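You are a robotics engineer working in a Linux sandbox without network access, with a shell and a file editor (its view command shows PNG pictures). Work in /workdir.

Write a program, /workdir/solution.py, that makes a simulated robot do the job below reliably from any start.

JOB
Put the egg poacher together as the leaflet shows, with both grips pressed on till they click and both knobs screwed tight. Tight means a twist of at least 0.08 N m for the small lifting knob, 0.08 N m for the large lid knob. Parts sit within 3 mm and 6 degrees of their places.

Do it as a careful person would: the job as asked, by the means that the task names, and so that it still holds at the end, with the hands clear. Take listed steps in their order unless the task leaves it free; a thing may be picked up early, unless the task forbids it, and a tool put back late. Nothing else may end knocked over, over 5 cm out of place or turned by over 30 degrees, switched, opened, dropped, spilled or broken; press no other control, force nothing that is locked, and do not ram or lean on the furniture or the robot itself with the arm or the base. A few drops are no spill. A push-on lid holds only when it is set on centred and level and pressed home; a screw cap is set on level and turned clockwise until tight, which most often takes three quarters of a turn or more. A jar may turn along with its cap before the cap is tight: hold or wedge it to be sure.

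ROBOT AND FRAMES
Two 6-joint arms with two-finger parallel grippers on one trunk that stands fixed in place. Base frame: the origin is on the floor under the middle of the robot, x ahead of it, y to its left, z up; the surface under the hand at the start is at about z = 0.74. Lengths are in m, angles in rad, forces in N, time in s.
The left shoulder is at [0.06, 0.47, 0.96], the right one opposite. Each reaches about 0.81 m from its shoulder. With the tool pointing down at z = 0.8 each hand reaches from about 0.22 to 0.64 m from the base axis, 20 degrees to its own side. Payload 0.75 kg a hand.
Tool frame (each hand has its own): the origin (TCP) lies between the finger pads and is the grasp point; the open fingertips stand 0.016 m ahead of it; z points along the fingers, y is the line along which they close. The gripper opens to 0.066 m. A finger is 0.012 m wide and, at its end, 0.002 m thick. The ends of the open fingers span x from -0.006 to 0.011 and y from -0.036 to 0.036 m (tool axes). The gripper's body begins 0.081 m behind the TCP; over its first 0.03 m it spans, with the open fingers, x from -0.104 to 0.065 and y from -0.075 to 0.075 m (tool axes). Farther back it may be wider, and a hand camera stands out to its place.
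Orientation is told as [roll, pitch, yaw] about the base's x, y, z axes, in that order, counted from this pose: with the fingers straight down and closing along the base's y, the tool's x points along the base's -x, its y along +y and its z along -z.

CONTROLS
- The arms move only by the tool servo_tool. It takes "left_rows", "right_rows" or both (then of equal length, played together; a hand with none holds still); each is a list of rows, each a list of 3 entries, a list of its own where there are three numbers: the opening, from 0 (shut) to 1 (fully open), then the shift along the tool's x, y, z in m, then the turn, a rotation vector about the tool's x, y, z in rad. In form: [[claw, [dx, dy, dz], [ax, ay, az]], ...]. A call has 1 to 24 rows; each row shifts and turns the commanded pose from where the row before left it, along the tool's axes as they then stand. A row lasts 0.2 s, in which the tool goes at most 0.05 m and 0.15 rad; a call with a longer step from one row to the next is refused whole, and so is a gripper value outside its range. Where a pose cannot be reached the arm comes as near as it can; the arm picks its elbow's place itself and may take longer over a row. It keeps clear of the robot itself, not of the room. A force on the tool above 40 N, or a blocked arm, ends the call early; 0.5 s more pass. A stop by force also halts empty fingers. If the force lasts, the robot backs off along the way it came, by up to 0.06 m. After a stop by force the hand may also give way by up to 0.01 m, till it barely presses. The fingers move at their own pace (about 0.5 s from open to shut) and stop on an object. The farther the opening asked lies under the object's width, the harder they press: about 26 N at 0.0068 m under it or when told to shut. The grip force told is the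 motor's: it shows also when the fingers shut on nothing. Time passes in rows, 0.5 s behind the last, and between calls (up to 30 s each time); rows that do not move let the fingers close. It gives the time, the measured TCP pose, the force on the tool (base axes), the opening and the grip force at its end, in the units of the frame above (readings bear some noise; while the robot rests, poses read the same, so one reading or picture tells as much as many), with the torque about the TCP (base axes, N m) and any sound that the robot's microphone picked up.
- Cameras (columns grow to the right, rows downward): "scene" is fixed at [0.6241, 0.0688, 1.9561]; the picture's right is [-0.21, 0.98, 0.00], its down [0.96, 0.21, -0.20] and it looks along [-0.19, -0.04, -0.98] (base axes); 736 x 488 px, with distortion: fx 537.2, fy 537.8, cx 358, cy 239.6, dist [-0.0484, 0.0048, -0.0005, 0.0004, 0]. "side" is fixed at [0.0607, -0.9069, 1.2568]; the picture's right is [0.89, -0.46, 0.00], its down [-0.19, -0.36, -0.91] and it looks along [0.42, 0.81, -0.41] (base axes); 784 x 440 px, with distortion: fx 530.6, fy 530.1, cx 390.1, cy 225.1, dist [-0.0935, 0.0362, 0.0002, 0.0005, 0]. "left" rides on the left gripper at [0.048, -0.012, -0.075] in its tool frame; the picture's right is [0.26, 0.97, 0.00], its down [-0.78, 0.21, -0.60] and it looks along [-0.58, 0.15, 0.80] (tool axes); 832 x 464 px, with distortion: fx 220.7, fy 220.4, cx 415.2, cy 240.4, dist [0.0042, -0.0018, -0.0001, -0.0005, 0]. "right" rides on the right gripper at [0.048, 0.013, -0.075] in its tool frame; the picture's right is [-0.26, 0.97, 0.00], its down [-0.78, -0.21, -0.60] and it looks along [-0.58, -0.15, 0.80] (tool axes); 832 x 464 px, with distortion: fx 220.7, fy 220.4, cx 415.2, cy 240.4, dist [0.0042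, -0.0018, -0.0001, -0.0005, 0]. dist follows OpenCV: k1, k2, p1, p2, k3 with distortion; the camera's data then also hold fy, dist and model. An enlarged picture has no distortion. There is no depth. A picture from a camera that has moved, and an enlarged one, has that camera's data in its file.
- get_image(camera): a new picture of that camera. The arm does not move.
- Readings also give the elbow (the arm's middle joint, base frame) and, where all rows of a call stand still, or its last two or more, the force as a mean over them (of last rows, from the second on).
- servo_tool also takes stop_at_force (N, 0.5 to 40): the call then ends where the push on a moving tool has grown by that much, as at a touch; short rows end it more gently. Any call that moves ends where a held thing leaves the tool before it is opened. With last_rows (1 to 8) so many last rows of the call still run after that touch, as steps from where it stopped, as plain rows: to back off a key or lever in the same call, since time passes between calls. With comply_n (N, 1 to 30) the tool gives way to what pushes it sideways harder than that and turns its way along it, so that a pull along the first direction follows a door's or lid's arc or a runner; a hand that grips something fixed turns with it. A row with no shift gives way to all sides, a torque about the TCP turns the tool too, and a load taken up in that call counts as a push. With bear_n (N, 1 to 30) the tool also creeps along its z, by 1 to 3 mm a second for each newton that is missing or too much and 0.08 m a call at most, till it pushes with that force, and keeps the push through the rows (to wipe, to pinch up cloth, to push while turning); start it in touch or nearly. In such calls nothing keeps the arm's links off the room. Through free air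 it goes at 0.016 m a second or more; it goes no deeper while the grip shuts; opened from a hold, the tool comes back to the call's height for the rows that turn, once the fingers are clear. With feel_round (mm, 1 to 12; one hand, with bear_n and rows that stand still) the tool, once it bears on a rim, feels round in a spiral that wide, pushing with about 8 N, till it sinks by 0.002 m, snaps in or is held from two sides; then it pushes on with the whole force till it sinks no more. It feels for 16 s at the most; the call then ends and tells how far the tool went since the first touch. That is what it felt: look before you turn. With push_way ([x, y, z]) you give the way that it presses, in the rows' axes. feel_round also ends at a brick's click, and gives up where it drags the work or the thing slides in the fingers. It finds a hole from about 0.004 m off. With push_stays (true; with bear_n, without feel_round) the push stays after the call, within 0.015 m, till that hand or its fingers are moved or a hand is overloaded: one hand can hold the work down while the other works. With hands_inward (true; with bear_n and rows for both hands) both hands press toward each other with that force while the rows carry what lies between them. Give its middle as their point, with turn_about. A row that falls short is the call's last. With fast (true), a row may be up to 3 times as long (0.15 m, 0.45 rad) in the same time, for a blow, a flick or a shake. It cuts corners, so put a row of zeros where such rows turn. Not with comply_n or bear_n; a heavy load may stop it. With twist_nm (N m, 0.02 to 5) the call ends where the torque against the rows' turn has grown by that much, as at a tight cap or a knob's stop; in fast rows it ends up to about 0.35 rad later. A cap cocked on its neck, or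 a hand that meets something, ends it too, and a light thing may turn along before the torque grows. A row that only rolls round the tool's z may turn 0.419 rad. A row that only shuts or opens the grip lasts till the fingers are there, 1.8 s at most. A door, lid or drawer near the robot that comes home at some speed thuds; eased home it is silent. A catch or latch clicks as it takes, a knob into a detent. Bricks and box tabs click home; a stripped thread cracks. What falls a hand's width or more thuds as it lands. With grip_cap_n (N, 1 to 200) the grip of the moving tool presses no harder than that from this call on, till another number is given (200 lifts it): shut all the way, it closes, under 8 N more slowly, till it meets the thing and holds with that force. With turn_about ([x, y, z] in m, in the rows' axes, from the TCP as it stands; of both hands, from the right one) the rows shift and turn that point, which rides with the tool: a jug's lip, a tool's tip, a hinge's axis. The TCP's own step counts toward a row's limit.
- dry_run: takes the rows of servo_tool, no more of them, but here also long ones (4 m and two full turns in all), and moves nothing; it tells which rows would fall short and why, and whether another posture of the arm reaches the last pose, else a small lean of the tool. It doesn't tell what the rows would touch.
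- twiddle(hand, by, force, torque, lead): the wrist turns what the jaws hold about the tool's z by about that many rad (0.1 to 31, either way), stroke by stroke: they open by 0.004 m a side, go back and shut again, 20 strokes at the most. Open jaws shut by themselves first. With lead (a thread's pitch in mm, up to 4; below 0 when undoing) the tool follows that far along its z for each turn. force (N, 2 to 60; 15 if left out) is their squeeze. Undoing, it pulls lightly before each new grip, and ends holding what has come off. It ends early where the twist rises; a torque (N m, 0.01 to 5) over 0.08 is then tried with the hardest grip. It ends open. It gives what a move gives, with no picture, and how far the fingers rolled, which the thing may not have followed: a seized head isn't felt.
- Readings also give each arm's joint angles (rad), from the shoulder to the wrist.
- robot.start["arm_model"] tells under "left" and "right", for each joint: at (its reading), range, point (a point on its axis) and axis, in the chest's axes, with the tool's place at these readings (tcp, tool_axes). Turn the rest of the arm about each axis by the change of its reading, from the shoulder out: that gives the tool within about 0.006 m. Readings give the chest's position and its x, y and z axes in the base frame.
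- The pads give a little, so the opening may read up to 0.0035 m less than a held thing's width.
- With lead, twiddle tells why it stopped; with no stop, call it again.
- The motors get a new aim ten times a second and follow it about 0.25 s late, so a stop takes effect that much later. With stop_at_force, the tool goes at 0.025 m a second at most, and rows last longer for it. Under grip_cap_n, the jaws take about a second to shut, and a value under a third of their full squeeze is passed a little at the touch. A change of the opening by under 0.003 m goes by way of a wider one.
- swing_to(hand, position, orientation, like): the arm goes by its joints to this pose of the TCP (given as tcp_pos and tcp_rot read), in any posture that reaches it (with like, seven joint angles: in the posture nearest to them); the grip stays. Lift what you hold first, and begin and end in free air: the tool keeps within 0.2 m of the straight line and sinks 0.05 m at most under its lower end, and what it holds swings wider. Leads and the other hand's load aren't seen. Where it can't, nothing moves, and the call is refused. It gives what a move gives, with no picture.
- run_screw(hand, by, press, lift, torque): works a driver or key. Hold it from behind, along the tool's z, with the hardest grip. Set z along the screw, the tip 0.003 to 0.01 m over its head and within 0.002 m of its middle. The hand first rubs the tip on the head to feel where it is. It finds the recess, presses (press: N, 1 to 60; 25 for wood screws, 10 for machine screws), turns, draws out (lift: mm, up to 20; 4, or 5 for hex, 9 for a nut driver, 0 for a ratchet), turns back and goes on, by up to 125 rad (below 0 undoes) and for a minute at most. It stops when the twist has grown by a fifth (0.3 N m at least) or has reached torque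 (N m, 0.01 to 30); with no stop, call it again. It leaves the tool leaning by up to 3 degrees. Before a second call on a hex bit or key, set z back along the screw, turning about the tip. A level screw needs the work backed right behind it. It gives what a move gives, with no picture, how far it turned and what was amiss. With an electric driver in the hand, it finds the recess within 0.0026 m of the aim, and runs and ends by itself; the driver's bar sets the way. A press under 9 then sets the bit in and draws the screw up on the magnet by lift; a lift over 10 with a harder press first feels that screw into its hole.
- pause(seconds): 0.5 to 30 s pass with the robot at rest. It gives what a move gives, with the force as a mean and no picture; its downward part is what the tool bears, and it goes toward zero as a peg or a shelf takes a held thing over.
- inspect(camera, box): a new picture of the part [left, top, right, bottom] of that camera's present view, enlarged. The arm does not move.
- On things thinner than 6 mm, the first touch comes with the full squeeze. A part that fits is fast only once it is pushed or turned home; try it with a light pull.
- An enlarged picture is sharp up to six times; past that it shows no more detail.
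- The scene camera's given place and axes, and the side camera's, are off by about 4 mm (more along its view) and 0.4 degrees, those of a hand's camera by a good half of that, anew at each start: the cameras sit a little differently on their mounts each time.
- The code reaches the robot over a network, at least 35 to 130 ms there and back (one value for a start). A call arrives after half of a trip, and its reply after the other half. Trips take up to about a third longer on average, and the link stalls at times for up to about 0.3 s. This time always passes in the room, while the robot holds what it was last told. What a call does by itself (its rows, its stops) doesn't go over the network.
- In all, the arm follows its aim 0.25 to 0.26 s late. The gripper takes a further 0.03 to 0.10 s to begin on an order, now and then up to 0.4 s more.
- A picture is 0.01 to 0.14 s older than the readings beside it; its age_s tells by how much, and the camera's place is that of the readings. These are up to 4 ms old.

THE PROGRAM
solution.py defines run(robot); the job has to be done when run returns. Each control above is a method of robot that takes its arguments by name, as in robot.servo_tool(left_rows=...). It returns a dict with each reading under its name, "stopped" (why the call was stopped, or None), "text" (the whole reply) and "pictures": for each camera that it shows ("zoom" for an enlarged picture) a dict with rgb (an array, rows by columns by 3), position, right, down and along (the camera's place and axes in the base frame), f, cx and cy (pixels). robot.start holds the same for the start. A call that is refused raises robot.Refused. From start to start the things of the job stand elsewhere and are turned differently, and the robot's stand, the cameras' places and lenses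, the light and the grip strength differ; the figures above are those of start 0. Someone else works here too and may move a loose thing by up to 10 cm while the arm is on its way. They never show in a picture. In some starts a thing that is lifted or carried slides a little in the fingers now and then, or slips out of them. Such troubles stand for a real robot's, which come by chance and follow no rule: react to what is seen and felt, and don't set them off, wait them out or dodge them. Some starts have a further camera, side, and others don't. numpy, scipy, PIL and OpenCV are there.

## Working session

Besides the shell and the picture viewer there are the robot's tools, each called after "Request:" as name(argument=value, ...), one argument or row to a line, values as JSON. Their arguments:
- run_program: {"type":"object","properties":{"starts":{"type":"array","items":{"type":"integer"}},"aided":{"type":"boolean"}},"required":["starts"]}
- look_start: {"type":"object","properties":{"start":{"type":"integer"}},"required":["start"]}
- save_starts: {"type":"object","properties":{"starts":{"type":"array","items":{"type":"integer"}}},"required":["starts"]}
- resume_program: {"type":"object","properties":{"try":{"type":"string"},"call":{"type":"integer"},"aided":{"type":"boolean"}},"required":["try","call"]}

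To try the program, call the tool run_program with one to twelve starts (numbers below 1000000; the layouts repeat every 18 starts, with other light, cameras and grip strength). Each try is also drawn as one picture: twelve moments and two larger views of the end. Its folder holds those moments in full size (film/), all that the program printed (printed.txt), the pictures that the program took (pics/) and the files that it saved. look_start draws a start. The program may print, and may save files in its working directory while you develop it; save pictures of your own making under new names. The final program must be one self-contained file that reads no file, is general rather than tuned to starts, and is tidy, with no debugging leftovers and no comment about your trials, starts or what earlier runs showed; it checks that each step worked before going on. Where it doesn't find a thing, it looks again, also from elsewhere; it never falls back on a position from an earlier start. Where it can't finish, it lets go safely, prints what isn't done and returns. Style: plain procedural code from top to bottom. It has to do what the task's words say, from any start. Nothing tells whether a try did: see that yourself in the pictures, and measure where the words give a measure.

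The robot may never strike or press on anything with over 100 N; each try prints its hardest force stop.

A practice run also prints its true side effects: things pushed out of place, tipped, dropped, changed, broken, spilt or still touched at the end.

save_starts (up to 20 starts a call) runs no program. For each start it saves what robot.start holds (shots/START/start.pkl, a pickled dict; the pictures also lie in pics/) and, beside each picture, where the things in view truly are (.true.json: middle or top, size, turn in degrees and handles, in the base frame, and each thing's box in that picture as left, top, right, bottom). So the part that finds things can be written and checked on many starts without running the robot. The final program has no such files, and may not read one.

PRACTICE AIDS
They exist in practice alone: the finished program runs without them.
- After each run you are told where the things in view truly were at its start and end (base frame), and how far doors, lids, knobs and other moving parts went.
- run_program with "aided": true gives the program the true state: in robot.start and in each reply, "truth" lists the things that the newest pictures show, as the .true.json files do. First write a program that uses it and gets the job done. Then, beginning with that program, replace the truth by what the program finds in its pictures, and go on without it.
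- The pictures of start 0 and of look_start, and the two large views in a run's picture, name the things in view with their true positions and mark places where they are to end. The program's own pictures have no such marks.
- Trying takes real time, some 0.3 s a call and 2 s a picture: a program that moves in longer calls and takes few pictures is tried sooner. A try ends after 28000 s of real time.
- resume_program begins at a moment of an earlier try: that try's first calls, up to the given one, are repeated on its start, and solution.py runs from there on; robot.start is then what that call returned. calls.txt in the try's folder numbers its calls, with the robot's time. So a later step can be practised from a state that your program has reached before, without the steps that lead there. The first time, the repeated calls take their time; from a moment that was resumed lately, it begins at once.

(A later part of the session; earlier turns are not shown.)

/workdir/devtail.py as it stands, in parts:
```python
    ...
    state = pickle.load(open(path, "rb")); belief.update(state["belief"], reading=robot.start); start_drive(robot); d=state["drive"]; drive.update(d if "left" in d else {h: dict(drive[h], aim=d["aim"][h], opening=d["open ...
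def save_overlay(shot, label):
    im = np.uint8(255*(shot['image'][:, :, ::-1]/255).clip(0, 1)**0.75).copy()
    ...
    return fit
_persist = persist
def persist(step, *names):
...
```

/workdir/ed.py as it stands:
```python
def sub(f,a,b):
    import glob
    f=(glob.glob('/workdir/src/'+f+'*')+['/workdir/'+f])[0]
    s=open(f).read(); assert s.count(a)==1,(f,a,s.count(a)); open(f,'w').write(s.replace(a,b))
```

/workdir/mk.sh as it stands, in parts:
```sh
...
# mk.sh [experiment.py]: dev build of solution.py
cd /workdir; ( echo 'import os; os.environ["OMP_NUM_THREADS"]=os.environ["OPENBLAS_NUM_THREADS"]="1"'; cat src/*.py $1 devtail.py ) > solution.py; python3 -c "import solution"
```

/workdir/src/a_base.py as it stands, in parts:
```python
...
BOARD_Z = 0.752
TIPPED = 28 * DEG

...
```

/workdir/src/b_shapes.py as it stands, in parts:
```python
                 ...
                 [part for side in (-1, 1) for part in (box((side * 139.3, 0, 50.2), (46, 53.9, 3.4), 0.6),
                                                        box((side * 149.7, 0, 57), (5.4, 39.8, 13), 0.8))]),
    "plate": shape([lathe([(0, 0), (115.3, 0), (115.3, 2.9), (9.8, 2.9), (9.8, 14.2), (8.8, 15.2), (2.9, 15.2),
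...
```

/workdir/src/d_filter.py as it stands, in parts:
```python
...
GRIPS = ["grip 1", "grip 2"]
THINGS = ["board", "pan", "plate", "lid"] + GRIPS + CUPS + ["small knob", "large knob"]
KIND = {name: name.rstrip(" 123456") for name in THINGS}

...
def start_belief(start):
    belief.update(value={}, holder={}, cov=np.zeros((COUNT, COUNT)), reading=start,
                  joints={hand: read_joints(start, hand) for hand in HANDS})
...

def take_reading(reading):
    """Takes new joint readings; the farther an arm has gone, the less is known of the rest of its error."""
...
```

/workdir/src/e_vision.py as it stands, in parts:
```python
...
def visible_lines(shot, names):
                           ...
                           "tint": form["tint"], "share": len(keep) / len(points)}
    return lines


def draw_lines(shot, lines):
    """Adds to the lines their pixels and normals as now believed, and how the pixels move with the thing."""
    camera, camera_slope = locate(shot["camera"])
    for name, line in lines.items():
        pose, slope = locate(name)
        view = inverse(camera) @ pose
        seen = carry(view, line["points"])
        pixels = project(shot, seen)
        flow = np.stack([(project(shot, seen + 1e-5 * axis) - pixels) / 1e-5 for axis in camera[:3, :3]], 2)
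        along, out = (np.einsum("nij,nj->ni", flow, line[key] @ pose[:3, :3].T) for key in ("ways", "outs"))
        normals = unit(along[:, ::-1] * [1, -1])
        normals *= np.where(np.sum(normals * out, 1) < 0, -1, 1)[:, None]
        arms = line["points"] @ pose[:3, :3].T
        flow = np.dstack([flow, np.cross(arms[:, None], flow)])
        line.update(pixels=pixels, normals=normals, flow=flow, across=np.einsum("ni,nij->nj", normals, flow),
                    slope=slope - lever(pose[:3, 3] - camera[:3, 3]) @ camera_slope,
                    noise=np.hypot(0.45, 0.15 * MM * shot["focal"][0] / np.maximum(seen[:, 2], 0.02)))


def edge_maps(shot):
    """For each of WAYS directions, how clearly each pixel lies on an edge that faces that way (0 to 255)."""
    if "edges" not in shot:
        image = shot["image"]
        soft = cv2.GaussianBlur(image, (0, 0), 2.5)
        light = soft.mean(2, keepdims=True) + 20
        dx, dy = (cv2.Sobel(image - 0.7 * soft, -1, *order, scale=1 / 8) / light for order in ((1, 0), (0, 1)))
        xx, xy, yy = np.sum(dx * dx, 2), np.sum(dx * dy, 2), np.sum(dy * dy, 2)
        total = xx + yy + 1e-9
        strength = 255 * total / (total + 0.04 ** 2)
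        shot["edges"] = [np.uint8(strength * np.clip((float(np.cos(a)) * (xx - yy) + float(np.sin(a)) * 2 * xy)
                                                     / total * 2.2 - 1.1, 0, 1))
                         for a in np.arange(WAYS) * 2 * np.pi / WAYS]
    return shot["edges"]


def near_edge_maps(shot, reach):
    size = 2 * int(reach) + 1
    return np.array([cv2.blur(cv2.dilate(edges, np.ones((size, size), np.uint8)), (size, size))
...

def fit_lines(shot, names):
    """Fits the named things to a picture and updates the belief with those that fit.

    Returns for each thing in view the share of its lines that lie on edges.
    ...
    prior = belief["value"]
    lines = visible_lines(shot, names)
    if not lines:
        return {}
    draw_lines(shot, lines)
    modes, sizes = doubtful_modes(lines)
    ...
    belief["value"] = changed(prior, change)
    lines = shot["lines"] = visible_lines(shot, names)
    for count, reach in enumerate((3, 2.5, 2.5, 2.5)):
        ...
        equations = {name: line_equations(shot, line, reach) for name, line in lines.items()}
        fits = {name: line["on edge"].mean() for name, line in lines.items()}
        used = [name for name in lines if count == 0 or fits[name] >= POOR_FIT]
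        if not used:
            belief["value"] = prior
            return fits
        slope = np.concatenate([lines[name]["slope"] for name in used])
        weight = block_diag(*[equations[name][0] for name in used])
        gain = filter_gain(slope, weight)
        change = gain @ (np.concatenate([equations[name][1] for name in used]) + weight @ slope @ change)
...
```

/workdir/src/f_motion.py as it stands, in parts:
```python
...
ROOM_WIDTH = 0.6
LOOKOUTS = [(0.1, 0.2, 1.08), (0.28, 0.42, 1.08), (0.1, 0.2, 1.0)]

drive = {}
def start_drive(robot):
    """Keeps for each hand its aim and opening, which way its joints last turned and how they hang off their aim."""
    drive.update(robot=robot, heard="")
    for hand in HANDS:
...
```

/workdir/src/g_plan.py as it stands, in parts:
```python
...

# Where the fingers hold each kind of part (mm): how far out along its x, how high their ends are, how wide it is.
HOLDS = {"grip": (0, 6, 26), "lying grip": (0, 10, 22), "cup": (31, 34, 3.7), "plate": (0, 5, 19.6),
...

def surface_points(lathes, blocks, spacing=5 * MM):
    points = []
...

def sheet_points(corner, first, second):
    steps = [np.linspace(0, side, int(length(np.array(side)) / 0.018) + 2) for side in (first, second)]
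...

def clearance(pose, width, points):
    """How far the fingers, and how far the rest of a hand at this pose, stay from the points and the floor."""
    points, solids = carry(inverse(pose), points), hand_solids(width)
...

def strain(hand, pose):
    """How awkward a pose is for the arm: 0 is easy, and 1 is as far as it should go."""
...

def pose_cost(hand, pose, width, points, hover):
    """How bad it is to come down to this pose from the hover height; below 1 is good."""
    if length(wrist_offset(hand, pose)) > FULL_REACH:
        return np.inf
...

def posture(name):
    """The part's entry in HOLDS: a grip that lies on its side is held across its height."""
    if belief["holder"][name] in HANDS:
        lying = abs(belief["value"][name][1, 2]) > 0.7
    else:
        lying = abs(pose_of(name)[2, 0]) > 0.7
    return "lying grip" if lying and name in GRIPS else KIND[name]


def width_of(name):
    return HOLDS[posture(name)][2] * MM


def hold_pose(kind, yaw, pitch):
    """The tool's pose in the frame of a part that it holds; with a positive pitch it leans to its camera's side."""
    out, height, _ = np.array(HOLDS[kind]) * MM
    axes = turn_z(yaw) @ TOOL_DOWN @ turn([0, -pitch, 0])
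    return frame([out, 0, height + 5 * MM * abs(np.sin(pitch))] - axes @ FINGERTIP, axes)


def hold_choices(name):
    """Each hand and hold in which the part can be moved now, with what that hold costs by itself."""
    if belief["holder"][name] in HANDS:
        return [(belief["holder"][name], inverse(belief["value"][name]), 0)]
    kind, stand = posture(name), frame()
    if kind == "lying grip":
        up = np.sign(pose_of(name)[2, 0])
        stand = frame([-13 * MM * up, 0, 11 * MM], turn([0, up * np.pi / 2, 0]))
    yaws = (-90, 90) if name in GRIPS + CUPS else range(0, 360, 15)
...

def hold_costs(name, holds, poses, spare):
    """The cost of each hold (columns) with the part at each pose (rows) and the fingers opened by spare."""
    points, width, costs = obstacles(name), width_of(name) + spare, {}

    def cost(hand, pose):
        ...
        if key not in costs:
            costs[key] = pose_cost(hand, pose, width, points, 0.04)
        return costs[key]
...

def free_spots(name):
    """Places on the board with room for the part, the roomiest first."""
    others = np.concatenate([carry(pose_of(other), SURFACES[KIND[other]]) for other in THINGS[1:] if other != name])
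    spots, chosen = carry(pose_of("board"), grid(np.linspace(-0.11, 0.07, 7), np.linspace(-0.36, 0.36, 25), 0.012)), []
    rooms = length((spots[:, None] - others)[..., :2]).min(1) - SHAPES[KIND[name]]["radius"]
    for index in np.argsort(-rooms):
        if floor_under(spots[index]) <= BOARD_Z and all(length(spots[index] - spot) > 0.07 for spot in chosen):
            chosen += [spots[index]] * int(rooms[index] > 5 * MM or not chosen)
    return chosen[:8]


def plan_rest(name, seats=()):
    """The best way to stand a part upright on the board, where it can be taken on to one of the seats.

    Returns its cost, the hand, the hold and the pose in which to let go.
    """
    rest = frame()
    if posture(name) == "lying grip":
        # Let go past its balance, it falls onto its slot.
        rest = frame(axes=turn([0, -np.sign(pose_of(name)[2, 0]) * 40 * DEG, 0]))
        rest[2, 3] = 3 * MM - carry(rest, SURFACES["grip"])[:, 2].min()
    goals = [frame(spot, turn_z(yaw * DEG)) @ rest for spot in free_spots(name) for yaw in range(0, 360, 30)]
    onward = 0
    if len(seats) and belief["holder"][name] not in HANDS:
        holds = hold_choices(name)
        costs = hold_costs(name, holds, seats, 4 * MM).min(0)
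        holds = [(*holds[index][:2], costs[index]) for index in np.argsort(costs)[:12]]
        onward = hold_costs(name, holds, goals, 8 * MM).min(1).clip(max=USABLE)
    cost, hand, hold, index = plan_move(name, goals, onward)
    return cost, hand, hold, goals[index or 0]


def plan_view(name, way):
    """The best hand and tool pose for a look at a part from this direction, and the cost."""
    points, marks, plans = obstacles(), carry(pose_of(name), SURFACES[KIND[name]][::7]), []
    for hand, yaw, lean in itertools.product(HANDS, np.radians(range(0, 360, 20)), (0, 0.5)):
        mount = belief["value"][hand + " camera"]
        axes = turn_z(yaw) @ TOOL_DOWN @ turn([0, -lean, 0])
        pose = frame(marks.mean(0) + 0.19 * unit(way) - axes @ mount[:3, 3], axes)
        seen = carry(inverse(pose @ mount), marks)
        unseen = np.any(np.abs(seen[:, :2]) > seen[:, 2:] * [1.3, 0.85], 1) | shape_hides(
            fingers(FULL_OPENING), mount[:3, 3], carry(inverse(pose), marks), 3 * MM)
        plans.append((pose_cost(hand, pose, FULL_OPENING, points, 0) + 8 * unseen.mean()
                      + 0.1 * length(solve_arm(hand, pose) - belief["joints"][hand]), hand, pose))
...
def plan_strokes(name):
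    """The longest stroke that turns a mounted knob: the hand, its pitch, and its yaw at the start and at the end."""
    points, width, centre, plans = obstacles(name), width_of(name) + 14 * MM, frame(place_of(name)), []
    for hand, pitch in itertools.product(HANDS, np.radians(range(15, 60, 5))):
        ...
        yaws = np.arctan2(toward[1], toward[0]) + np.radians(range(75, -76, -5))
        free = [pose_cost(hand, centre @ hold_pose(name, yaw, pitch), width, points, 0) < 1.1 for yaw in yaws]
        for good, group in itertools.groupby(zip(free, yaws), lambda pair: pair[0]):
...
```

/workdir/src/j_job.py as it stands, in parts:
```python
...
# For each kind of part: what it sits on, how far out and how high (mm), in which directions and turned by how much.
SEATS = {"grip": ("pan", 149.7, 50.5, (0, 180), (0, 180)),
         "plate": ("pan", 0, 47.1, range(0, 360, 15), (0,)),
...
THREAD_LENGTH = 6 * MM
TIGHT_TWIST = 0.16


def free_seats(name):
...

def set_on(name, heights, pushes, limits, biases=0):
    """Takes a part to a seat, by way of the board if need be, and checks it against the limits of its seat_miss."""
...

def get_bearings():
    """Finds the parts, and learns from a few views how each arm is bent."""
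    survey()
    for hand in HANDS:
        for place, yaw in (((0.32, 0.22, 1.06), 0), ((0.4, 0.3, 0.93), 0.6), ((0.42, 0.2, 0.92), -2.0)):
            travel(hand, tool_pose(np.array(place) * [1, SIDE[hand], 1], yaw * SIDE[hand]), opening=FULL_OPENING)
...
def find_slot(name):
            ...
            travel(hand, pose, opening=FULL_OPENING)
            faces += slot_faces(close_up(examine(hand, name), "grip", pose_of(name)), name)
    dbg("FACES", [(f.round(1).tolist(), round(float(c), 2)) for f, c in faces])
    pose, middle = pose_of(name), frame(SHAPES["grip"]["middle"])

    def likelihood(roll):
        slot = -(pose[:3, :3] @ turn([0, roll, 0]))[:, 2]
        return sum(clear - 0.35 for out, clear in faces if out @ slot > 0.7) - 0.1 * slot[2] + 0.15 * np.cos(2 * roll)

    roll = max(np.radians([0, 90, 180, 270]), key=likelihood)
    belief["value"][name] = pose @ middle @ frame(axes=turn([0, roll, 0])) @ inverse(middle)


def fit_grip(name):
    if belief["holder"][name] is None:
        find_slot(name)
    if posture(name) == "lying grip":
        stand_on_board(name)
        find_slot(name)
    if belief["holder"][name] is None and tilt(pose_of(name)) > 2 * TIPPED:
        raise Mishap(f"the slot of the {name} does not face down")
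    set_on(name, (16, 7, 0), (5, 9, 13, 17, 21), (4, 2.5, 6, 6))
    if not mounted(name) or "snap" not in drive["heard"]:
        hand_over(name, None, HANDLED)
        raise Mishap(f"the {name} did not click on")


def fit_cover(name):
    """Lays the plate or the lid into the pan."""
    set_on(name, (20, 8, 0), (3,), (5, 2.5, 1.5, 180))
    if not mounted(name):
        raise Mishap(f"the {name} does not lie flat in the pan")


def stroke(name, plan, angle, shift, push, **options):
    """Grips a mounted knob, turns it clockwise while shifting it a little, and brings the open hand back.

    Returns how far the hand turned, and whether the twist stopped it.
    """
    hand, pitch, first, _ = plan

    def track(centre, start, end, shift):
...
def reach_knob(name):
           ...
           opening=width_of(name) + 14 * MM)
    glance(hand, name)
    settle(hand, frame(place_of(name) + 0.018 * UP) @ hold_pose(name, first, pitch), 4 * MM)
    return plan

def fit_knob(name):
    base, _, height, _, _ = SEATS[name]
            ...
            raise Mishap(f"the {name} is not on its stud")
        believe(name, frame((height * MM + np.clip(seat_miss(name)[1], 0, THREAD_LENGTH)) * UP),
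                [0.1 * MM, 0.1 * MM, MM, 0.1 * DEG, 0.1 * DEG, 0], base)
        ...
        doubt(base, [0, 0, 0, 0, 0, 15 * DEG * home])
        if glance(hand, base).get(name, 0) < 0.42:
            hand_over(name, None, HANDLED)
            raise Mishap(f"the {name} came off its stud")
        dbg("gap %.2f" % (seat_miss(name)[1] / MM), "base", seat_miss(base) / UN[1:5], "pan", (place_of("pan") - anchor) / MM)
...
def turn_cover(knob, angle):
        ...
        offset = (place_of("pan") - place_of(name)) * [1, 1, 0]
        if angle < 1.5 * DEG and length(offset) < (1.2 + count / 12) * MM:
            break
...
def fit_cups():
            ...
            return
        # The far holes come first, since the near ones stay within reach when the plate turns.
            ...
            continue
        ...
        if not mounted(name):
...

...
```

```bash
cd /workdir && python3 - <<'EOF'
import pickle
f=open('runs/014_start7/rec.pkl','rb')
for i in range(320):
    n,kw,r=pickle.load(f)
    if i in(296,297,299,300): print(i,n,len(list(kw.values())[0]),r['text'][:520].replace('\n',' | '))
    elif i>299: print(i,n,kw.get('box'),end='; ')
EOF
python3 raw.py 2 736 0.8 014:7:298,303
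```

```text
296 servo_tool 2 time_s: 344.0 | left_tcp_pos: [0.512, 0.3363, 0.7736] | left_tcp_rot: [-0.091, -0.489, 0.681] | left_force: [0.8, -0.1, 1.9] | left_mean force: [0.95, -0.48, 1.9] | left_ft_torque: [-0.04, 0.03, 0.0] | left_grip_width: 0.0182 | left_finger_force: 20.9 | left_joint angles: [0.45, 0.583, 0.0, 1.855, -0.826, 0.55, 1.792] | left_elbow: [0.2537, 0.3743, 1.1788] | right_tcp_pos: [0.2042, -0.3037, 1.0218] | right_tcp_rot: [-0.016, 0.012, 0.899] | right_force: [0.9, 0.9, 0.4] | right_mean force: [1.49, 1.5, 0.85] | right_ft_torque: [-0.03, -0.03, 0.0
297 servo_tool 4 time_s: 345.4 | left_tcp_pos: [0.5106, 0.3377, 0.7895] | left_tcp_rot: [-0.084, -0.49, 0.677] | left_force: [3.6, -0.8, -5.5] | left_ft_torque: [-0.05, -0.05, 0.01] | left_grip_width: 0.0182 | left_finger_force: 21.0 | left_joint angles: [0.452, 0.541, 0.0, 1.861, -0.784, 0.581, 1.738] | left_elbow: [0.2433, 0.379, 1.1866] | right_tcp_pos: [0.2041, -0.3038, 1.0217] | right_tcp_rot: [-0.016, 0.012, 0.899] | right_force: [1.0, 2.2, 0.1] | right_ft_torque: [-0.02, -0.05, 0.04] | right_grip_width: 0.0374 | right_finger_force: 0.1 | right_joint angl
299 servo_tool 17 time_s: 349.4 | left_tcp_pos: [0.5229, 0.0415, 0.8864] | left_tcp_rot: [-0.068, -0.524, -0.567] | left_force: [4.9, -5.7, -1.0] | left_ft_torque: [-0.03, -0.02, -0.04] | left_grip_width: 0.0 | left_finger_force: 14.6 | left_joint angles: [0.756, 0.723, 0.0, 1.141, -0.04, 0.752, 0.192] | left_elbow: [0.2366, 0.3016, 1.1447] | right_tcp_pos: [0.2038, -0.3038, 1.0217] | right_tcp_rot: [-0.016, 0.014, 0.899] | right_force: [0.5, -0.2, 0.2] | right_ft_torque: [-0.01, 0.03, -0.02] | right_grip_width: 0.0374 | right_finger_force: 0.1 | right_joint ang
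300 servo_tool 2 time_s: 350.5 | left_tcp_pos: [0.5221, 0.0425, 0.8862] | left_tcp_rot: [-0.07, -0.522, -0.564] | left_force: [5.9, -6.1, -0.9] | left_mean force: [5.99, -5.79, -1.31] | left_ft_torque: [0.08, 0.02, -0.04] | left_grip_width: 0.0101 | left_finger_force: 0.0 | left_joint angles: [0.754, 0.721, 0.0, 1.147, -0.038, 0.75, 0.192] | left_elbow: [0.2382, 0.3054, 1.1466] | right_tcp_pos: [0.2038, -0.3038, 1.0217] | right_tcp_rot: [-0.016, 0.014, 0.899] | right_force: [-0.3, 0.0, -0.2] | right_mean force: [0.15, -0.05, 0.02] | right_ft_torque: [-0.02, 0
301 servo_tool None; 302 servo_tool None; 303 servo_tool None; 304 get_image None; 305 inspect [265, 155, 497, 308]; 306 inspect [286, 153, 467, 273]; 307 inspect [456, 240, 650, 368]; 308 inspect [110, 172, 233, 253]; 309 inspect [249, 248, 372, 329]; 310 inspect [206, 211, 328, 293]; 311 inspect [375, 283, 497, 364]; 312 inspect [422, 322, 545, 403]; 313 inspect [329, 276, 452, 358]; 314 inspect [385, 256, 508, 337]; 315 inspect [291, 271, 414, 352]; 316 inspect [299, 226, 473, 342]; 317 inspect [285, 226, 458, 341]; 318 inspect [189, 224, 363, 339]; 319 inspect [382, 270, 562, 389]; Traceback (most recent call last):
  File "/workdir/raw.py", line 11, in <module>
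    im=np.uint8(255*(cv2.imdecode(list(rep['pictures'].values())[0]['rgb'],1)[:,:,::-1]/255)**float(sys.argv[3])).copy()
                                  ~~~~~~~~~~~~~~~~~~~~~~~~~~~~~~^^^
IndexError: list index out of range
```

View /workdir/v/a.png

```text
The path /workdir/v/a.png does not exist. Please provide a valid path.
```

```bash
cd /workdir && python3 raw.py 2 640 0.8 014:7:304,305 && python3 - <<'EOF'
import pickle,glob
for d in sorted(glob.glob('/workdir/runs/01[34]*')):
    f=open(d+'/rec.pkl','rb'); F=[]
    try:
        while 1:
            n,kw,r=pickle.load(f)
            if n=='servo_tool': F+=[(round(r[h+'_grip_width']*1000),round(r[h+'_finger_force'])) for h in('left','right') if r[h+'_finger_force']>5]
    except EOFError: print(d[-11:],sorted(set(F)))
EOF
```

```text
/013_start4 [(18, 32), (18, 33), (25, 32), (25, 33)]
/013_start6 [(18, 28), (21, 28), (21, 29), (25, 28), (25, 29)]
/013_start9 [(18, 28), (18, 29), (18, 30), (21, 29), (25, 29), (26, 28), (26, 29)]
/014_start1 [(25, 27), (25, 28)]
014_start10 [(25, 33)]
014_start15 [(0, 26), (3, 32), (3, 33), (3, 34), (18, 32), (18, 33), (21, 32), (21, 33), (21, 34), (22, 32), (22, 33), (22, 34), (24, 32), (24, 33), (24, 34), (25, 32), (25, 33), (25, 34), (38, 33), (38, 34)]
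/014_start2 [(25, 26), (25, 27), (25, 28)]
/014_start3 [(18, 33), (24, 33), (25, 33), (25, 34)]
/014_start5 [(18, 33), (24, 33), (25, 32), (25, 33), (25, 34)]
/014_start7 [(0, 15), (18, 21), (25, 21)]
/014_start8 [(25, 23), (25, 24), (25, 25)]
```

View /workdir/v/a.png

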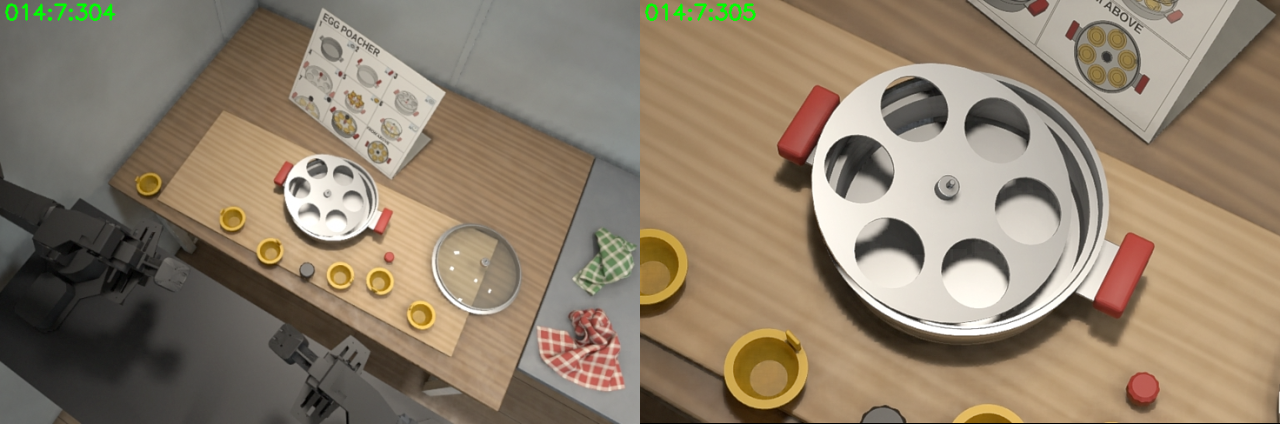

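```bash
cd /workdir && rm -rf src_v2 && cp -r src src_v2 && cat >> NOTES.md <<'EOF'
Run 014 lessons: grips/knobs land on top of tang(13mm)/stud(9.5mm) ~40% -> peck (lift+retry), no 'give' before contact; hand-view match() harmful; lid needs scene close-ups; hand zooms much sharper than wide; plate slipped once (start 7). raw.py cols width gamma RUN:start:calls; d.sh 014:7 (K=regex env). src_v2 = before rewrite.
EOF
python3 - <<'EOF'
from ed import sub
import re
def between(f,a,b,new):
    import glob
    f=glob.glob('/workdir/src/'+f+'*')[0]; s=open(f).read(); i=s.index(a); j=s.index(b,i) if b else len(s); open(f,'w').write(s[:i]+new+s[j:])
open('ed.py','a').write('''def between(f,a,b,new):
    import glob
    f=(glob.glob('/workdir/src/'+f+'*')+['/workdir/'+f])[0]; s=open(f).read(); i=s.index(a); j=s.index(b,i) if b else len(s); open(f,'w').write(s[:i]+new+s[j:])
''')
# ---- filter
sub('d_','belief.update(value={}, holder={}, cov=','belief.update(value={}, holder=dict.fromkeys(THINGS), lost={}, cov=')
sub('d_','''def take_reading(reading):''','''def forget(name):
    belief["lost"][name] = pose_of(name)
    belief["holder"][name] = None
    del belief["value"][name]


def riders(name):
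    """All that a hand or a part carries, directly or not."""
    return [rider for other in known() if belief["holder"][other] == name for rider in (other, *riders(other))]


def take_reading(reading):''')
# ---- vision
between('e_','def fit_lines','    prior =','''def fit_lines(shot, names):
    """Fits the named things to a picture, updates the belief with those that fit, and returns their lines."""
''')
sub('e_','''    lines = visible_lines(shot, names)
    if not lines:
        return {}
''','''    lines = visible_lines(shot, names)
    if not lines:
        return lines
''')
sub('e_','lines = shot["lines"] = visible_lines','lines = visible_lines')
sub('e_','''        fits = {name: line["on edge"].mean() for name, line in lines.items()}
        used = [name for name in lines if count == 0 or fits[name] >= POOR_FIT]''','''        used = [name for name in lines if count == 0 or lines[name]["on edge"].mean() >= POOR_FIT]''')
sub('e_','''            belief["value"] = prior
            return fits''','''            belief["value"] = prior
            return lines''')
between('e_','''    return fits


def observe''',None,'''    return lines


def fit_of(name, *views, unseen=0.0):
    """The share of the lines of a part, and of what it carries, that lie on edges."""
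    found = [view[part]["on edge"] for view in views for part in (name, *riders(name))
             if part in view and view[part]["share"] > 0.15]
    return np.concatenate(found).mean() if sum(map(len, found)) > 12 else unseen


def try_fit(shot, name):
    """How well and where a part fits the picture; the belief stays as it is."""
    before = snapshot()
    fit, value = fit_of(name, fit_lines(shot, [name, *riders(name)])), belief["value"][name]
    recall(before)
    return fit, value


def observe(shot, names):
    """Like fit_lines, but a part that fits clearly better a little way off is taken to have shifted."""
    before = snapshot()
    lines = fit_lines(shot, names)
    after, shifts = snapshot(), {}
    for name in [name for name in THINGS if name in lines and fit_of(name, lines, unseen=1) < 0.75]:
        holder = belief["holder"][name]
        if holder in THINGS and name in FASTENED or any(name in riders(base) for base in shifts):
            continue
        doubt(name, 2 * SLIDING if holder in HANDS else 2 * LOOSE if name == "pan" else NUDGED)
        fit, value = try_fit(shot, name)
        if fit > max(fit_of(name, lines) + 0.12, 0.65):
            shifts[name] = value
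        recall(after)
    if not shifts:
        return lines
    recall(before)
    for name, value in shifts.items():
        belief["value"][name] = value
        doubt(name, LOOSE if name == "pan" else NUDGED / 2)
    return fit_lines(shot, names)


''')
sub('d_','''THINGS = ["board", "pan", "plate", "lid"] + GRIPS + CUPS + ["small knob", "large knob"]
''','''KNOBS = ["small knob", "large knob"]
LARGE = ["pan", "plate", "lid"]
FASTENED = GRIPS + KNOBS
THINGS = ["board"] + LARGE + GRIPS + CUPS + KNOBS
''')
# ---- motion
sub('f_','drive.update(robot=robot, heard="")','''drive.update(robot=robot, heard="", lenses={camera: make_shot(camera, robot.start["pictures"][camera])
                                                for camera in ("scene", *HANDS)})''')
sub('f_','''LOOKOUTS = [(0.1, 0.2, 1.08), (0.28, 0.42, 1.08), (0.1, 0.2, 1.0)]
''','')
between('f_','def look(',None,'''def look(camera):
    return make_shot(camera, drive["robot"].get_image(camera=camera)["pictures"][camera])


def look_closely(camera, point, radius):
    """An enlarged picture of what is within the radius around a point."""
    lens = drive["lenses"][camera]
    middle = carry(inverse(pose_of(lens["camera"])), point)
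    size = np.clip(2 * radius * lens["focal"][1] / max(middle[2], MM) / lens["size"][1], 1 / 6, 0.9) * lens["size"]
    corner = np.clip(project(lens, middle) - size / 2, 0, lens["size"] - size)
    reply = drive["robot"].inspect(camera=camera, box=[int(edge) for edge in (*corner, *(corner + size))])
    return make_shot(camera, reply["pictures"]["zoom"])


def close_up(camera, name, pose):
    form = SHAPES[KIND[name]]
    return look_closely(camera, carry(pose, form["middle"]), form["radius"] + 0.015)


''')
# ---- plan
between('g_','# Where the fingers hold','def surface_points','''# How each kind of part is held when it stands upright, lies on its side (its x up) or is upside down:
# the x and z of the fingers' ends in its frame and its width there (mm), and the yaws that the hand may have.
ROUND, ACROSS, ALONG = range(0, 360, 15), (-90, 90), (0, 180)
HOLDS = {"plate": [(0, 5, 19.6, ROUND)],
         "lid": [(0, 50.5, 21.6, ROUND)],
         "grip": [(0, 6, 26, ACROSS), (-3, 11, 22, ACROSS), (0, 16, 26, ACROSS)],
         "cup": [(31, 34, 3.7, ACROSS), (31, 34, 3.7, ACROSS), (0, 25, 57.5, ALONG)],
         "small knob": [(0, 12, 26, ROUND), (-6, 16, 26, ALONG), (0, 21, 26, ALONG)],
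         "large knob": [(0, 12.5, 40, ROUND), (-6, 17, 40, ALONG), (0, 23, 40, ALONG)]}

# The tilts (degrees) from which a part that is let go comes to rest in each of these three ways.
RESTS = {"plate": [(0,)], "lid": [(0,)], "grip": [(0, 40), (90, 122), (180,)], "cup": [(0, 45, -45), (), (164,)],
         "small knob": [(0, 15), (90, -90), (180,)], "large knob": [(0, 15), (90, -90), (180,)]}

CELL = 3 * MM
MAP_CORNER, MAP_SIZE = np.array([0.0, -0.75]), np.array([330, 500])


''')
between('g_','def sheet_points','def strain','''def sheet_points(corners, spacing):
    """Points all over a face with four corners, given row by row."""
    a, b, c, d = np.asarray(corners, float)
    across, down = (int(max(length(q - p), length(s - r)) / spacing) + 2 for p, q, r, s in ((a, b, c, d), (a, c, b, d)))
    return np.linspace(np.linspace(a, b, across), np.linspace(c, d, across), down).reshape(-1, 3)


@functools.lru_cache
def skin(kind):
    """Points all over a part, dense enough to fill the cells of the relief."""
    form, spacing, points = SHAPES[kind], 0.7 * CELL, []
    for part in [*form["lathes"]] + [LID_DOME] * (kind == "lid"):
        profile = [point for a, b in zip(part["points"], part["points"][1:])
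                   for point in np.linspace(a, b, int(length(b - a) / spacing) + 2)]
        points.append(surface_points([dict(part, points=profile)], [], spacing))
        for hole in part["holes"]:
            points[-1] = points[-1][length(points[-1][:, :2] - np.array(hole) * MM) > HOLE_RADIUS * MM]
    for part in form["blocks"]:
        points += [sheet_points((part["corners"] + part["rounding"] * BLOCK_SIGNS)[face], spacing) for face in BLOCK_FACES]
    return np.concatenate(points)


def standing(*skipped):
    """The known things that no hand holds, but for the skipped ones and what they carry."""
    apart = [*skipped] + [rider for name in (*HANDS, *skipped) for rider in riders(name)]
    return [name for name in known() if name not in apart]


def cells(points):
    index = np.clip(np.rint((points[..., :2] - MAP_CORNER) / CELL), 0, MAP_SIZE - 1).astype(int)
    return index[..., 0], index[..., 1]


def relief(names, widening):
    """A map of the height of the table with these things on it, their edges moved out (or in) by so many cells."""
    heights = np.full(MAP_SIZE, TABLE_Z)
    for name in names:
        points = carry(pose_of(name), skin(KIND[name]))
        np.maximum.at(heights, cells(points), BOARD_Z if name == "board" else points[:, 2])
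    brush = cv2.getStructuringElement(cv2.MORPH_ELLIPSE, 2 * (2 * abs(widening) + 1,))
    return (cv2.dilate if widening > 0 else cv2.erode)(heights, brush)


def obstacles(*skipped):
    """Points on the parts, the robot's stand, the leaflet and what may stand beside the table; and the relief."""
    x, y, _ = place_of("board")
    room = [grid((0.08, 0.18), (-0.6, 0.6), 0.835),
            np.r_[grid([x + 0.19], (y - 0.3, y + 0.3), TABLE_Z), grid([x + 0.29], (y - 0.3, y + 0.3), 0.99)]]
    room += [np.r_[grid((0.1, 0.75), [wall], TABLE_Z), grid((0.1, 0.75), [wall], 1.04)]
             for wall in (y - ROOM_WIDTH, y + ROOM_WIDTH)]
    points = [sheet_points(corners, 0.018) for corners in room]
    points += [carry(pose_of(name), SURFACES[KIND[name]]) for name in standing(*skipped)]
    return np.concatenate(points), relief(standing(*skipped), -2)


def clearance(pose, width, around):
    """How far the fingers, and how far the rest of a hand at this pose, stay from the obstacles around."""
    points, solids = carry(inverse(pose), around[0]), hand_solids(width)
    points = points[np.abs(points + 0.1 * UP).max(1) < 0.13]
    corners = carry(pose, solids["corners"])
    room = np.minimum((solids["normals"] @ points.T - solids["offsets"][..., None]).max(1).min(1, initial=1),
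                      np.min(corners[..., 2] - around[1][cells(corners)], 1))
    return room[solids["tracked"]].min(), room[~solids["tracked"]].min()


''')
sub('g_','def pose_cost(hand, pose, width, points, hover):','def pose_cost(hand, pose, width, around, hover):')
sub('g_','if length(wrist_offset(hand, pose)) > FULL_REACH:','if pose[2, 2] > -0.3 or length(wrist_offset(hand, pose)) > FULL_REACH:')
sub('g_','clearance(pose, width, points)\n    tight','clearance(pose, width, around)\n    tight')
between('g_','def posture','def hold_costs','''def posture(name):
    """0 if the part stands upright, 1 if it lies on its side, 2 if it is upside down."""
    quarters = tilt(pose_of(name)) / (np.pi / 2)
    return 0 if name in LARGE else 2 * round(quarters / 2) if name in CUPS else round(quarters)


def width_of(name):
    holder = belief["holder"][name]
    return drive[holder]["load width"] if holder in HANDS else HOLDS[KIND[name]][posture(name)][2] * MM


def hold_pose(kind, yaw, pitch, quarters=0):
    """The tool's pose in the frame of a part that it holds; with a positive pitch it leans to its camera's side."""
    (x, z, _, _), upright = HOLDS[kind][quarters], turn([0, quarters * np.pi / 2, 0])
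    axes = upright @ turn_z(yaw) @ TOOL_DOWN @ turn([0, -pitch, 0])
    return frame(([x, 0, z] + 5 * abs(np.sin(pitch)) * upright[:, 2]) * MM - axes @ FINGERTIP, axes)


def hold_choices(name):
    """Each hand and hold in which the part can be moved now, with what that hold costs by itself."""
    if belief["holder"][name] in HANDS:
        return [(belief["holder"][name], inverse(belief["value"][name]), 0)]
    kind, quarters = KIND[name], posture(name)
    return [(hand, hold_pose(kind, yaw * DEG, pitch * DEG, quarters), (pitch / 60) ** 2)
            for hand in HANDS for yaw in HOLDS[kind][quarters][3] for pitch in range(-30, 60, 5)]


''')
sub('g_','points, width, costs = obstacles(name), width_of(name) + spare, {}','around, width, costs = obstacles(name), width_of(name) + spare, {}')
sub('g_','pose_cost(hand, pose, width, points, 0.04)','pose_cost(hand, pose, width, around, 0.04)')
between('g_','def free_spots','def plan_view','''def free_spots(name):
    """Places on the board with room for the part, the roomiest first."""
    free = np.uint8(relief(standing(name), 1) < BOARD_Z + MM)
    spots, chosen = carry(pose_of("board"), grid(np.linspace(-0.11, 0.07, 7), np.linspace(-0.38, 0.38, 27))), []
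    rooms = cv2.distanceTransform(free, cv2.DIST_L2, 5)[cells(spots)] * CELL - SHAPES[KIND[name]]["radius"]
    for index in np.argsort(-rooms):
        if not chosen or rooms[index] > 5 * MM and length(spots[index] - spots[chosen]).min() > 0.07:
            chosen.append(index)
    return [(*spots[index, :2], BOARD_Z) for index in chosen[:8]]


def rest_poses(name, tilts):
    """Poses with these tilts in which the part can be let go just over the board."""
    rests = [frame(axes=turn([0, -tip * DEG, 0])) for tip in tilts]
    for rest in rests:
        rest[2, 3] = 2 * MM * (tilt(rest) > 0) - carry(rest, SURFACES[KIND[name]])[:, 2].min()
    return [frame(spot, turn_z(yaw * DEG)) @ rest for spot in free_spots(name) for yaw in range(0, 360, 30)
            for rest in rests]


def plan_rest(name, seats=()):
    """The best way to put a part on the board: more upright than now, or else where it can be taken on to a seat.

    Returns its cost, the hand, the hold and the pose in which to let go.
    """
    rests, onward = RESTS[KIND[name]], 0
    if posture(name):
        seats = rest_poses(name, sum(rests[:posture(name)], ()))
        cost, hand, hold, index = plan_move(name, seats, [2 * tilt(seat) for seat in seats])
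        if cost < 3 * EASY:
            return cost, hand, hold, seats[index]
    held = belief["holder"][name] in HANDS
    goals = rest_poses(name, sum(rests, ()) if held else rests[posture(name)][:1])
    if seats and not held:
        holds = hold_choices(name)
        costs = hold_costs(name, holds, seats, 4 * MM).min(0)
        holds = [(*holds[index][:2], costs[index]) for index in np.argsort(costs)[:12]]
        onward = hold_costs(name, holds, goals, 8 * MM).min(1).clip(max=USABLE)
    cost, hand, hold, index = plan_move(name, goals, onward + np.array([4 * tilt(goal) for goal in goals]))
    return cost, hand, hold, goals[index or 0]


''')
sub('g_','points, marks, plans = obstacles()','around, marks, plans = obstacles()')
sub('g_','FULL_OPENING, points, 0)','FULL_OPENING, around, 0)')
sub('g_','points, width, centre, plans =','around, width, centre, plans =')
sub('g_','width, points, 0) < 1.1','width, around, 0) < 1.1')
EOF
cat > src/h_find.py <<'EOF'
# ---------------------------------------------------------------- finding the parts

GOOD_FIT = 0.88
YAWS = {"board": np.arange(-6, 6.1, 0.5), "pan": range(-90, 90, 2), "plate": range(-30, 30, 2), "lid": range(1),
        "grip": range(-90, 90, 5), "cup": range(0, 360, 5), "small knob": range(1), "large knob": range(1)}

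# The tilts (degrees) in which a part that has fallen over looks different from above.
FALLEN = {"grip": [90], "cup": [164], "small knob": [90], "large knob": [90]}

# Where the left hand stands for each new look (the right one opposite), and the cameras that look.
LOOKOUTS = [((0.1, 0.2, 1.08), ["scene"]), ((0.28, 0.42, 1.08), ["scene", *HANDS]), ((0.42, 0.2, 1.02), HANDS)]


def placings(shot, kind, poses, span, step, taken=()):
    """Slides a part's outline over the picture around each pose; returns where each fits best, the best first."""
    form, camera, found = SHAPES[kind], pose_of(shot["camera"]), []
    shifts = grid(*2 * [np.arange(-span, span + step / 2, step)])
    distance = np.median([length(pose[:3, 3] - camera[:3, 3]) for pose in poses])
    reach = max(0.6 * step * shot["focal"][0] / distance, 1)
    maps = near_edge_maps(shot, reach)
    for pose in poses:
        view = inverse(camera) @ pose
        eye, middle = inverse(view)[:3, 3], carry(view, form["middle"])
        lines = shape_lines(form, eye, min(form["radius"] / 7, 0.017))
        shown = ~shape_hides(form, eye, lines[0] + 0.4 * MM * lines[2])
        points, ways, outs, outline = (part[shown] for part in lines)
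        pixels, along, out = (project(shot, carry(view, points + MM * way)) for way in (0, ways, outs))
        normals = unit((along - pixels)[:, ::-1] * [1, -1])
        normals *= np.sign(np.sum(normals * (out - pixels), 1))[:, None]
        moves = project(shot, middle + shifts @ camera[:3, :3]) - project(shot, middle)
        scores = np.sum(line_scores(shot, maps, pixels + moves[:, None], normals, form["tint"], outline, reach) - 0.2, 1)
        for place in taken:
            scores[length((pose[:3, 3] + shifts - along_sight(shot, place, pose[2, 3]))[:, :2]) < 0.7 * form["radius"]] = 0
        found.append((scores.max(), shifted(pose, shifts[scores.argmax()])))
    return [pose for _, pose in sorted(found, key=lambda pair: -pair[0])]


def along_sight(shot, place, height):
    """The point at this height that lies in line with the place, seen from the camera."""
    ray = place - place_of(shot["camera"])
    return place + ray * (height - place[2]) / ray[2]


def turned_about_middle(kind, pose, vector):
    middle = frame(SHAPES[kind]["middle"])
    return nudged(pose @ middle, np.r_[0, 0, 0, vector]) @ inverse(middle)


def spun(kind, pose, skip):
    """The pose turned about the part's middle in all ways that make it look different."""
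    axis, yaws = (pose[:3, 2], YAWS[kind]) if tilt(pose) < TIPPED else (UP, range(0, 360, 5))
    return [turned_about_middle(kind, pose, yaw * DEG * axis) for yaw in yaws[::skip]]


def candidates(overview, name, taken):
    """Poses where a part may be, the likeliest first."""
    kind, size, found = KIND[name], SHAPES[KIND[name]]["radius"], []
    skip = {"board": 1, "pan": 45, "plate": 8, "grip": 4}.get(kind, 99)
    tiles = grid(np.arange(0.27, 0.8, 0.12), np.arange(-0.6, 0.61, 0.12), TABLE_Z if kind == "board" else BOARD_Z)
    poses = [pose for tile in tiles if abs(tile[1]) < 0.66 - size for pose in spun(kind, frame(tile), skip)]
    for pose in placings(overview, kind, poses, 0.06, 5 * MM, taken):
        if len(found) < 5 and all(length(pose[:3, 3] - other[:3, 3]) > 0.03 for other in found):
            found.append(pose)
    if name in belief["lost"]:
        x, y, _ = belief["lost"][name][:3, 3]
        poses = [pose for z in (0.01, 0.035, 0.06) for lean in grid(*2 * [(-0.22, 0, 0.22)])
                 for pose in spun(kind, frame([x, y, BOARD_Z + z], turn(lean)), skip // 2)]
        found.insert(0, placings(overview, kind, poses, 0.09, 4 * MM, [] if name in LARGE else taken)[0])
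    return found


def footing(shot, name, pose):
    """The pose moved along the line of sight until the part rests on what is under it, and how uneven that is."""
    heights, points = relief(standing(name), -1), SURFACES[KIND[name]] @ pose[:3, :3].T
    for height in np.arange(TABLE_Z + 0.15, TABLE_Z - MM / 2, -MM) - points[:, 2].min():
        place = along_sight(shot, pose[:3, 3], height)
        if np.any(points[:, 2] + height < heights[cells(points + place)] + MM / 2):
            break
    foot = place + points[points[:, 2] < points[:, 2].min() + 5 * MM + 0.2 * SHAPES[KIND[name]]["radius"]]
    floors = np.append(heights[cells(foot + 4 * MM * unit(foot - foot.mean(0)))], foot[:, 2].min())
    return frame(place, pose[:3, :3]), min(np.ptp(floors), 0.045)


def lean_spread(name, step):
    return DEG + min(0.5 * step / SHAPES[KIND[name]]["radius"], 14 * DEG)


def believe_seen(camera, name, pose, lean, depth):
    """Believes in a part where a camera shows it, but for its lean and its distance from that camera."""
    seen, slack = inverse(pose_of(camera)) @ pose, max(1.5 * MM, SHAPES[KIND[name]]["radius"] / 100)
    believe(name, seen, np.zeros(6), camera)
    belief["cov"][SLOT[name], SLOT[name]][:3, :3] += np.outer(*2 * [depth * unit(seen[:3, 3])])
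    hand_over(name, None, [slack, slack, slack, 0, 0, 0])
    turns = lever(-pose[:3, :3] @ SHAPES[KIND[name]]["middle"])[:, 3:] * [lean, lean, 3 * DEG]
    belief["cov"][SLOT[name], SLOT[name]] += turns @ turns.T


def match(shot, name, guess):
    """Tries the ways in which a part may lie near the guess; returns the best fit and its pose."""
    kind, before, best = KIND[name], snapshot(), (0, guess)
    for tip in [0] + FALLEN.get(kind, []):
        pose = turned_about_middle(kind, level(guess), -tip * DEG * level(guess)[:3, 1]) if tip else guess
        for skip, span, stride in ((3, 15 * MM, 2.5 * MM), (1, 1.2 * MM, 0.6 * MM)):
            rested, step = footing(shot, name, pose)
            pose = placings(shot, kind, spun(kind, pose if name in LARGE else rested, skip), span, stride)[0]
            believe_seen(shot["camera"], name, pose, lean_spread(name, step), 0.012)
            fit, pose = try_fit(shot, name)
            recall(before)
        if fit > best[0] + 0.04 * (kind != "grip"):
            best = fit, pose
        if fit > GOOD_FIT + 0.1 * (kind == "grip"):
            break
    return best


def find(camera, overview, name, best=0.6):
    """Looks closely at the likely places of a part, and believes in the one that fits best, if one fits."""
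    size, found = SHAPES[KIND[name]]["radius"], None
    taken = [place_of(other) for other in known() if other != name
             and (KIND[other] == KIND[name] or {name, other} <= {*LARGE} or {name, other} <= {*FASTENED})
             and other not in riders(name)]
    for guess in candidates(overview, name, taken):
        fit, pose = match(overview if name == "board" else close_up(camera, name, guess), name, guess)
        dbg("  cand", name, "%.2f" % fit, np.round(pose[:3, 3] / MM), round(tilt(pose) / DEG))
        if fit > best and (name in LARGE or all(length(pose[:3, 3] - place) > size / 2 for place in taken)):
            best, found = fit, pose
        if best > (GOOD_FIT if name in belief["lost"] else 0.78):
            break
    if found is not None:
        if name in known(LARGE):
            period = {"pan": np.pi, "plate": np.pi / 3, "lid": DEG}[name]
            found = found @ frame(axes=turn_z(period * round((heading(pose_of(name)) - heading(found)) / period)))
        rested, step = footing(overview, name, found)
        flat, flat_step = footing(overview, name, level(found))
        believe_seen(overview["camera"], name, rested, lean_spread(name, step), 0.1)
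        if flat_step < MM and tilt(found) < 4 * DEG:
            filter_update(locate(name)[1][2:5], gap(rested, flat)[2:5], [0.3 * MM, 0.1 * DEG, 0.1 * DEG])
        else:
            filter_update(locate(name)[1][2:3], np.zeros(1), [MM + step / 3])
    dbg("find", name, "%.2f" % best, None if found is None else (np.round(place_of(name) / MM), round(heading(found) / DEG), round(tilt(found) / DEG), round(step / MM)))


def survey(*needed):
    """Finds, with the arms out of the way, the parts that are missing or not where they were last seen."""
    for place, cameras in LOOKOUTS:
        for hand in HANDS:
            park(hand, place)
        for camera in cameras:
            overview, loose = look(camera), [name for name in known(THINGS[1:]) if not belief["holder"][name]]
            for name in THINGS:
                if name not in known() and (name == "board" or "board" in known()):
                    find(camera, overview, name)
            for name in loose if camera == "scene" else []:
                doubt(name, LOOSE)
                fit = try_fit(close_up(camera, name, pose_of(name)), name)[0]
                if fit < 0.72:
                    find(camera, overview, name, max(fit + 0.1, 0.7))
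        if len(known(needed)) == len(needed):
            return
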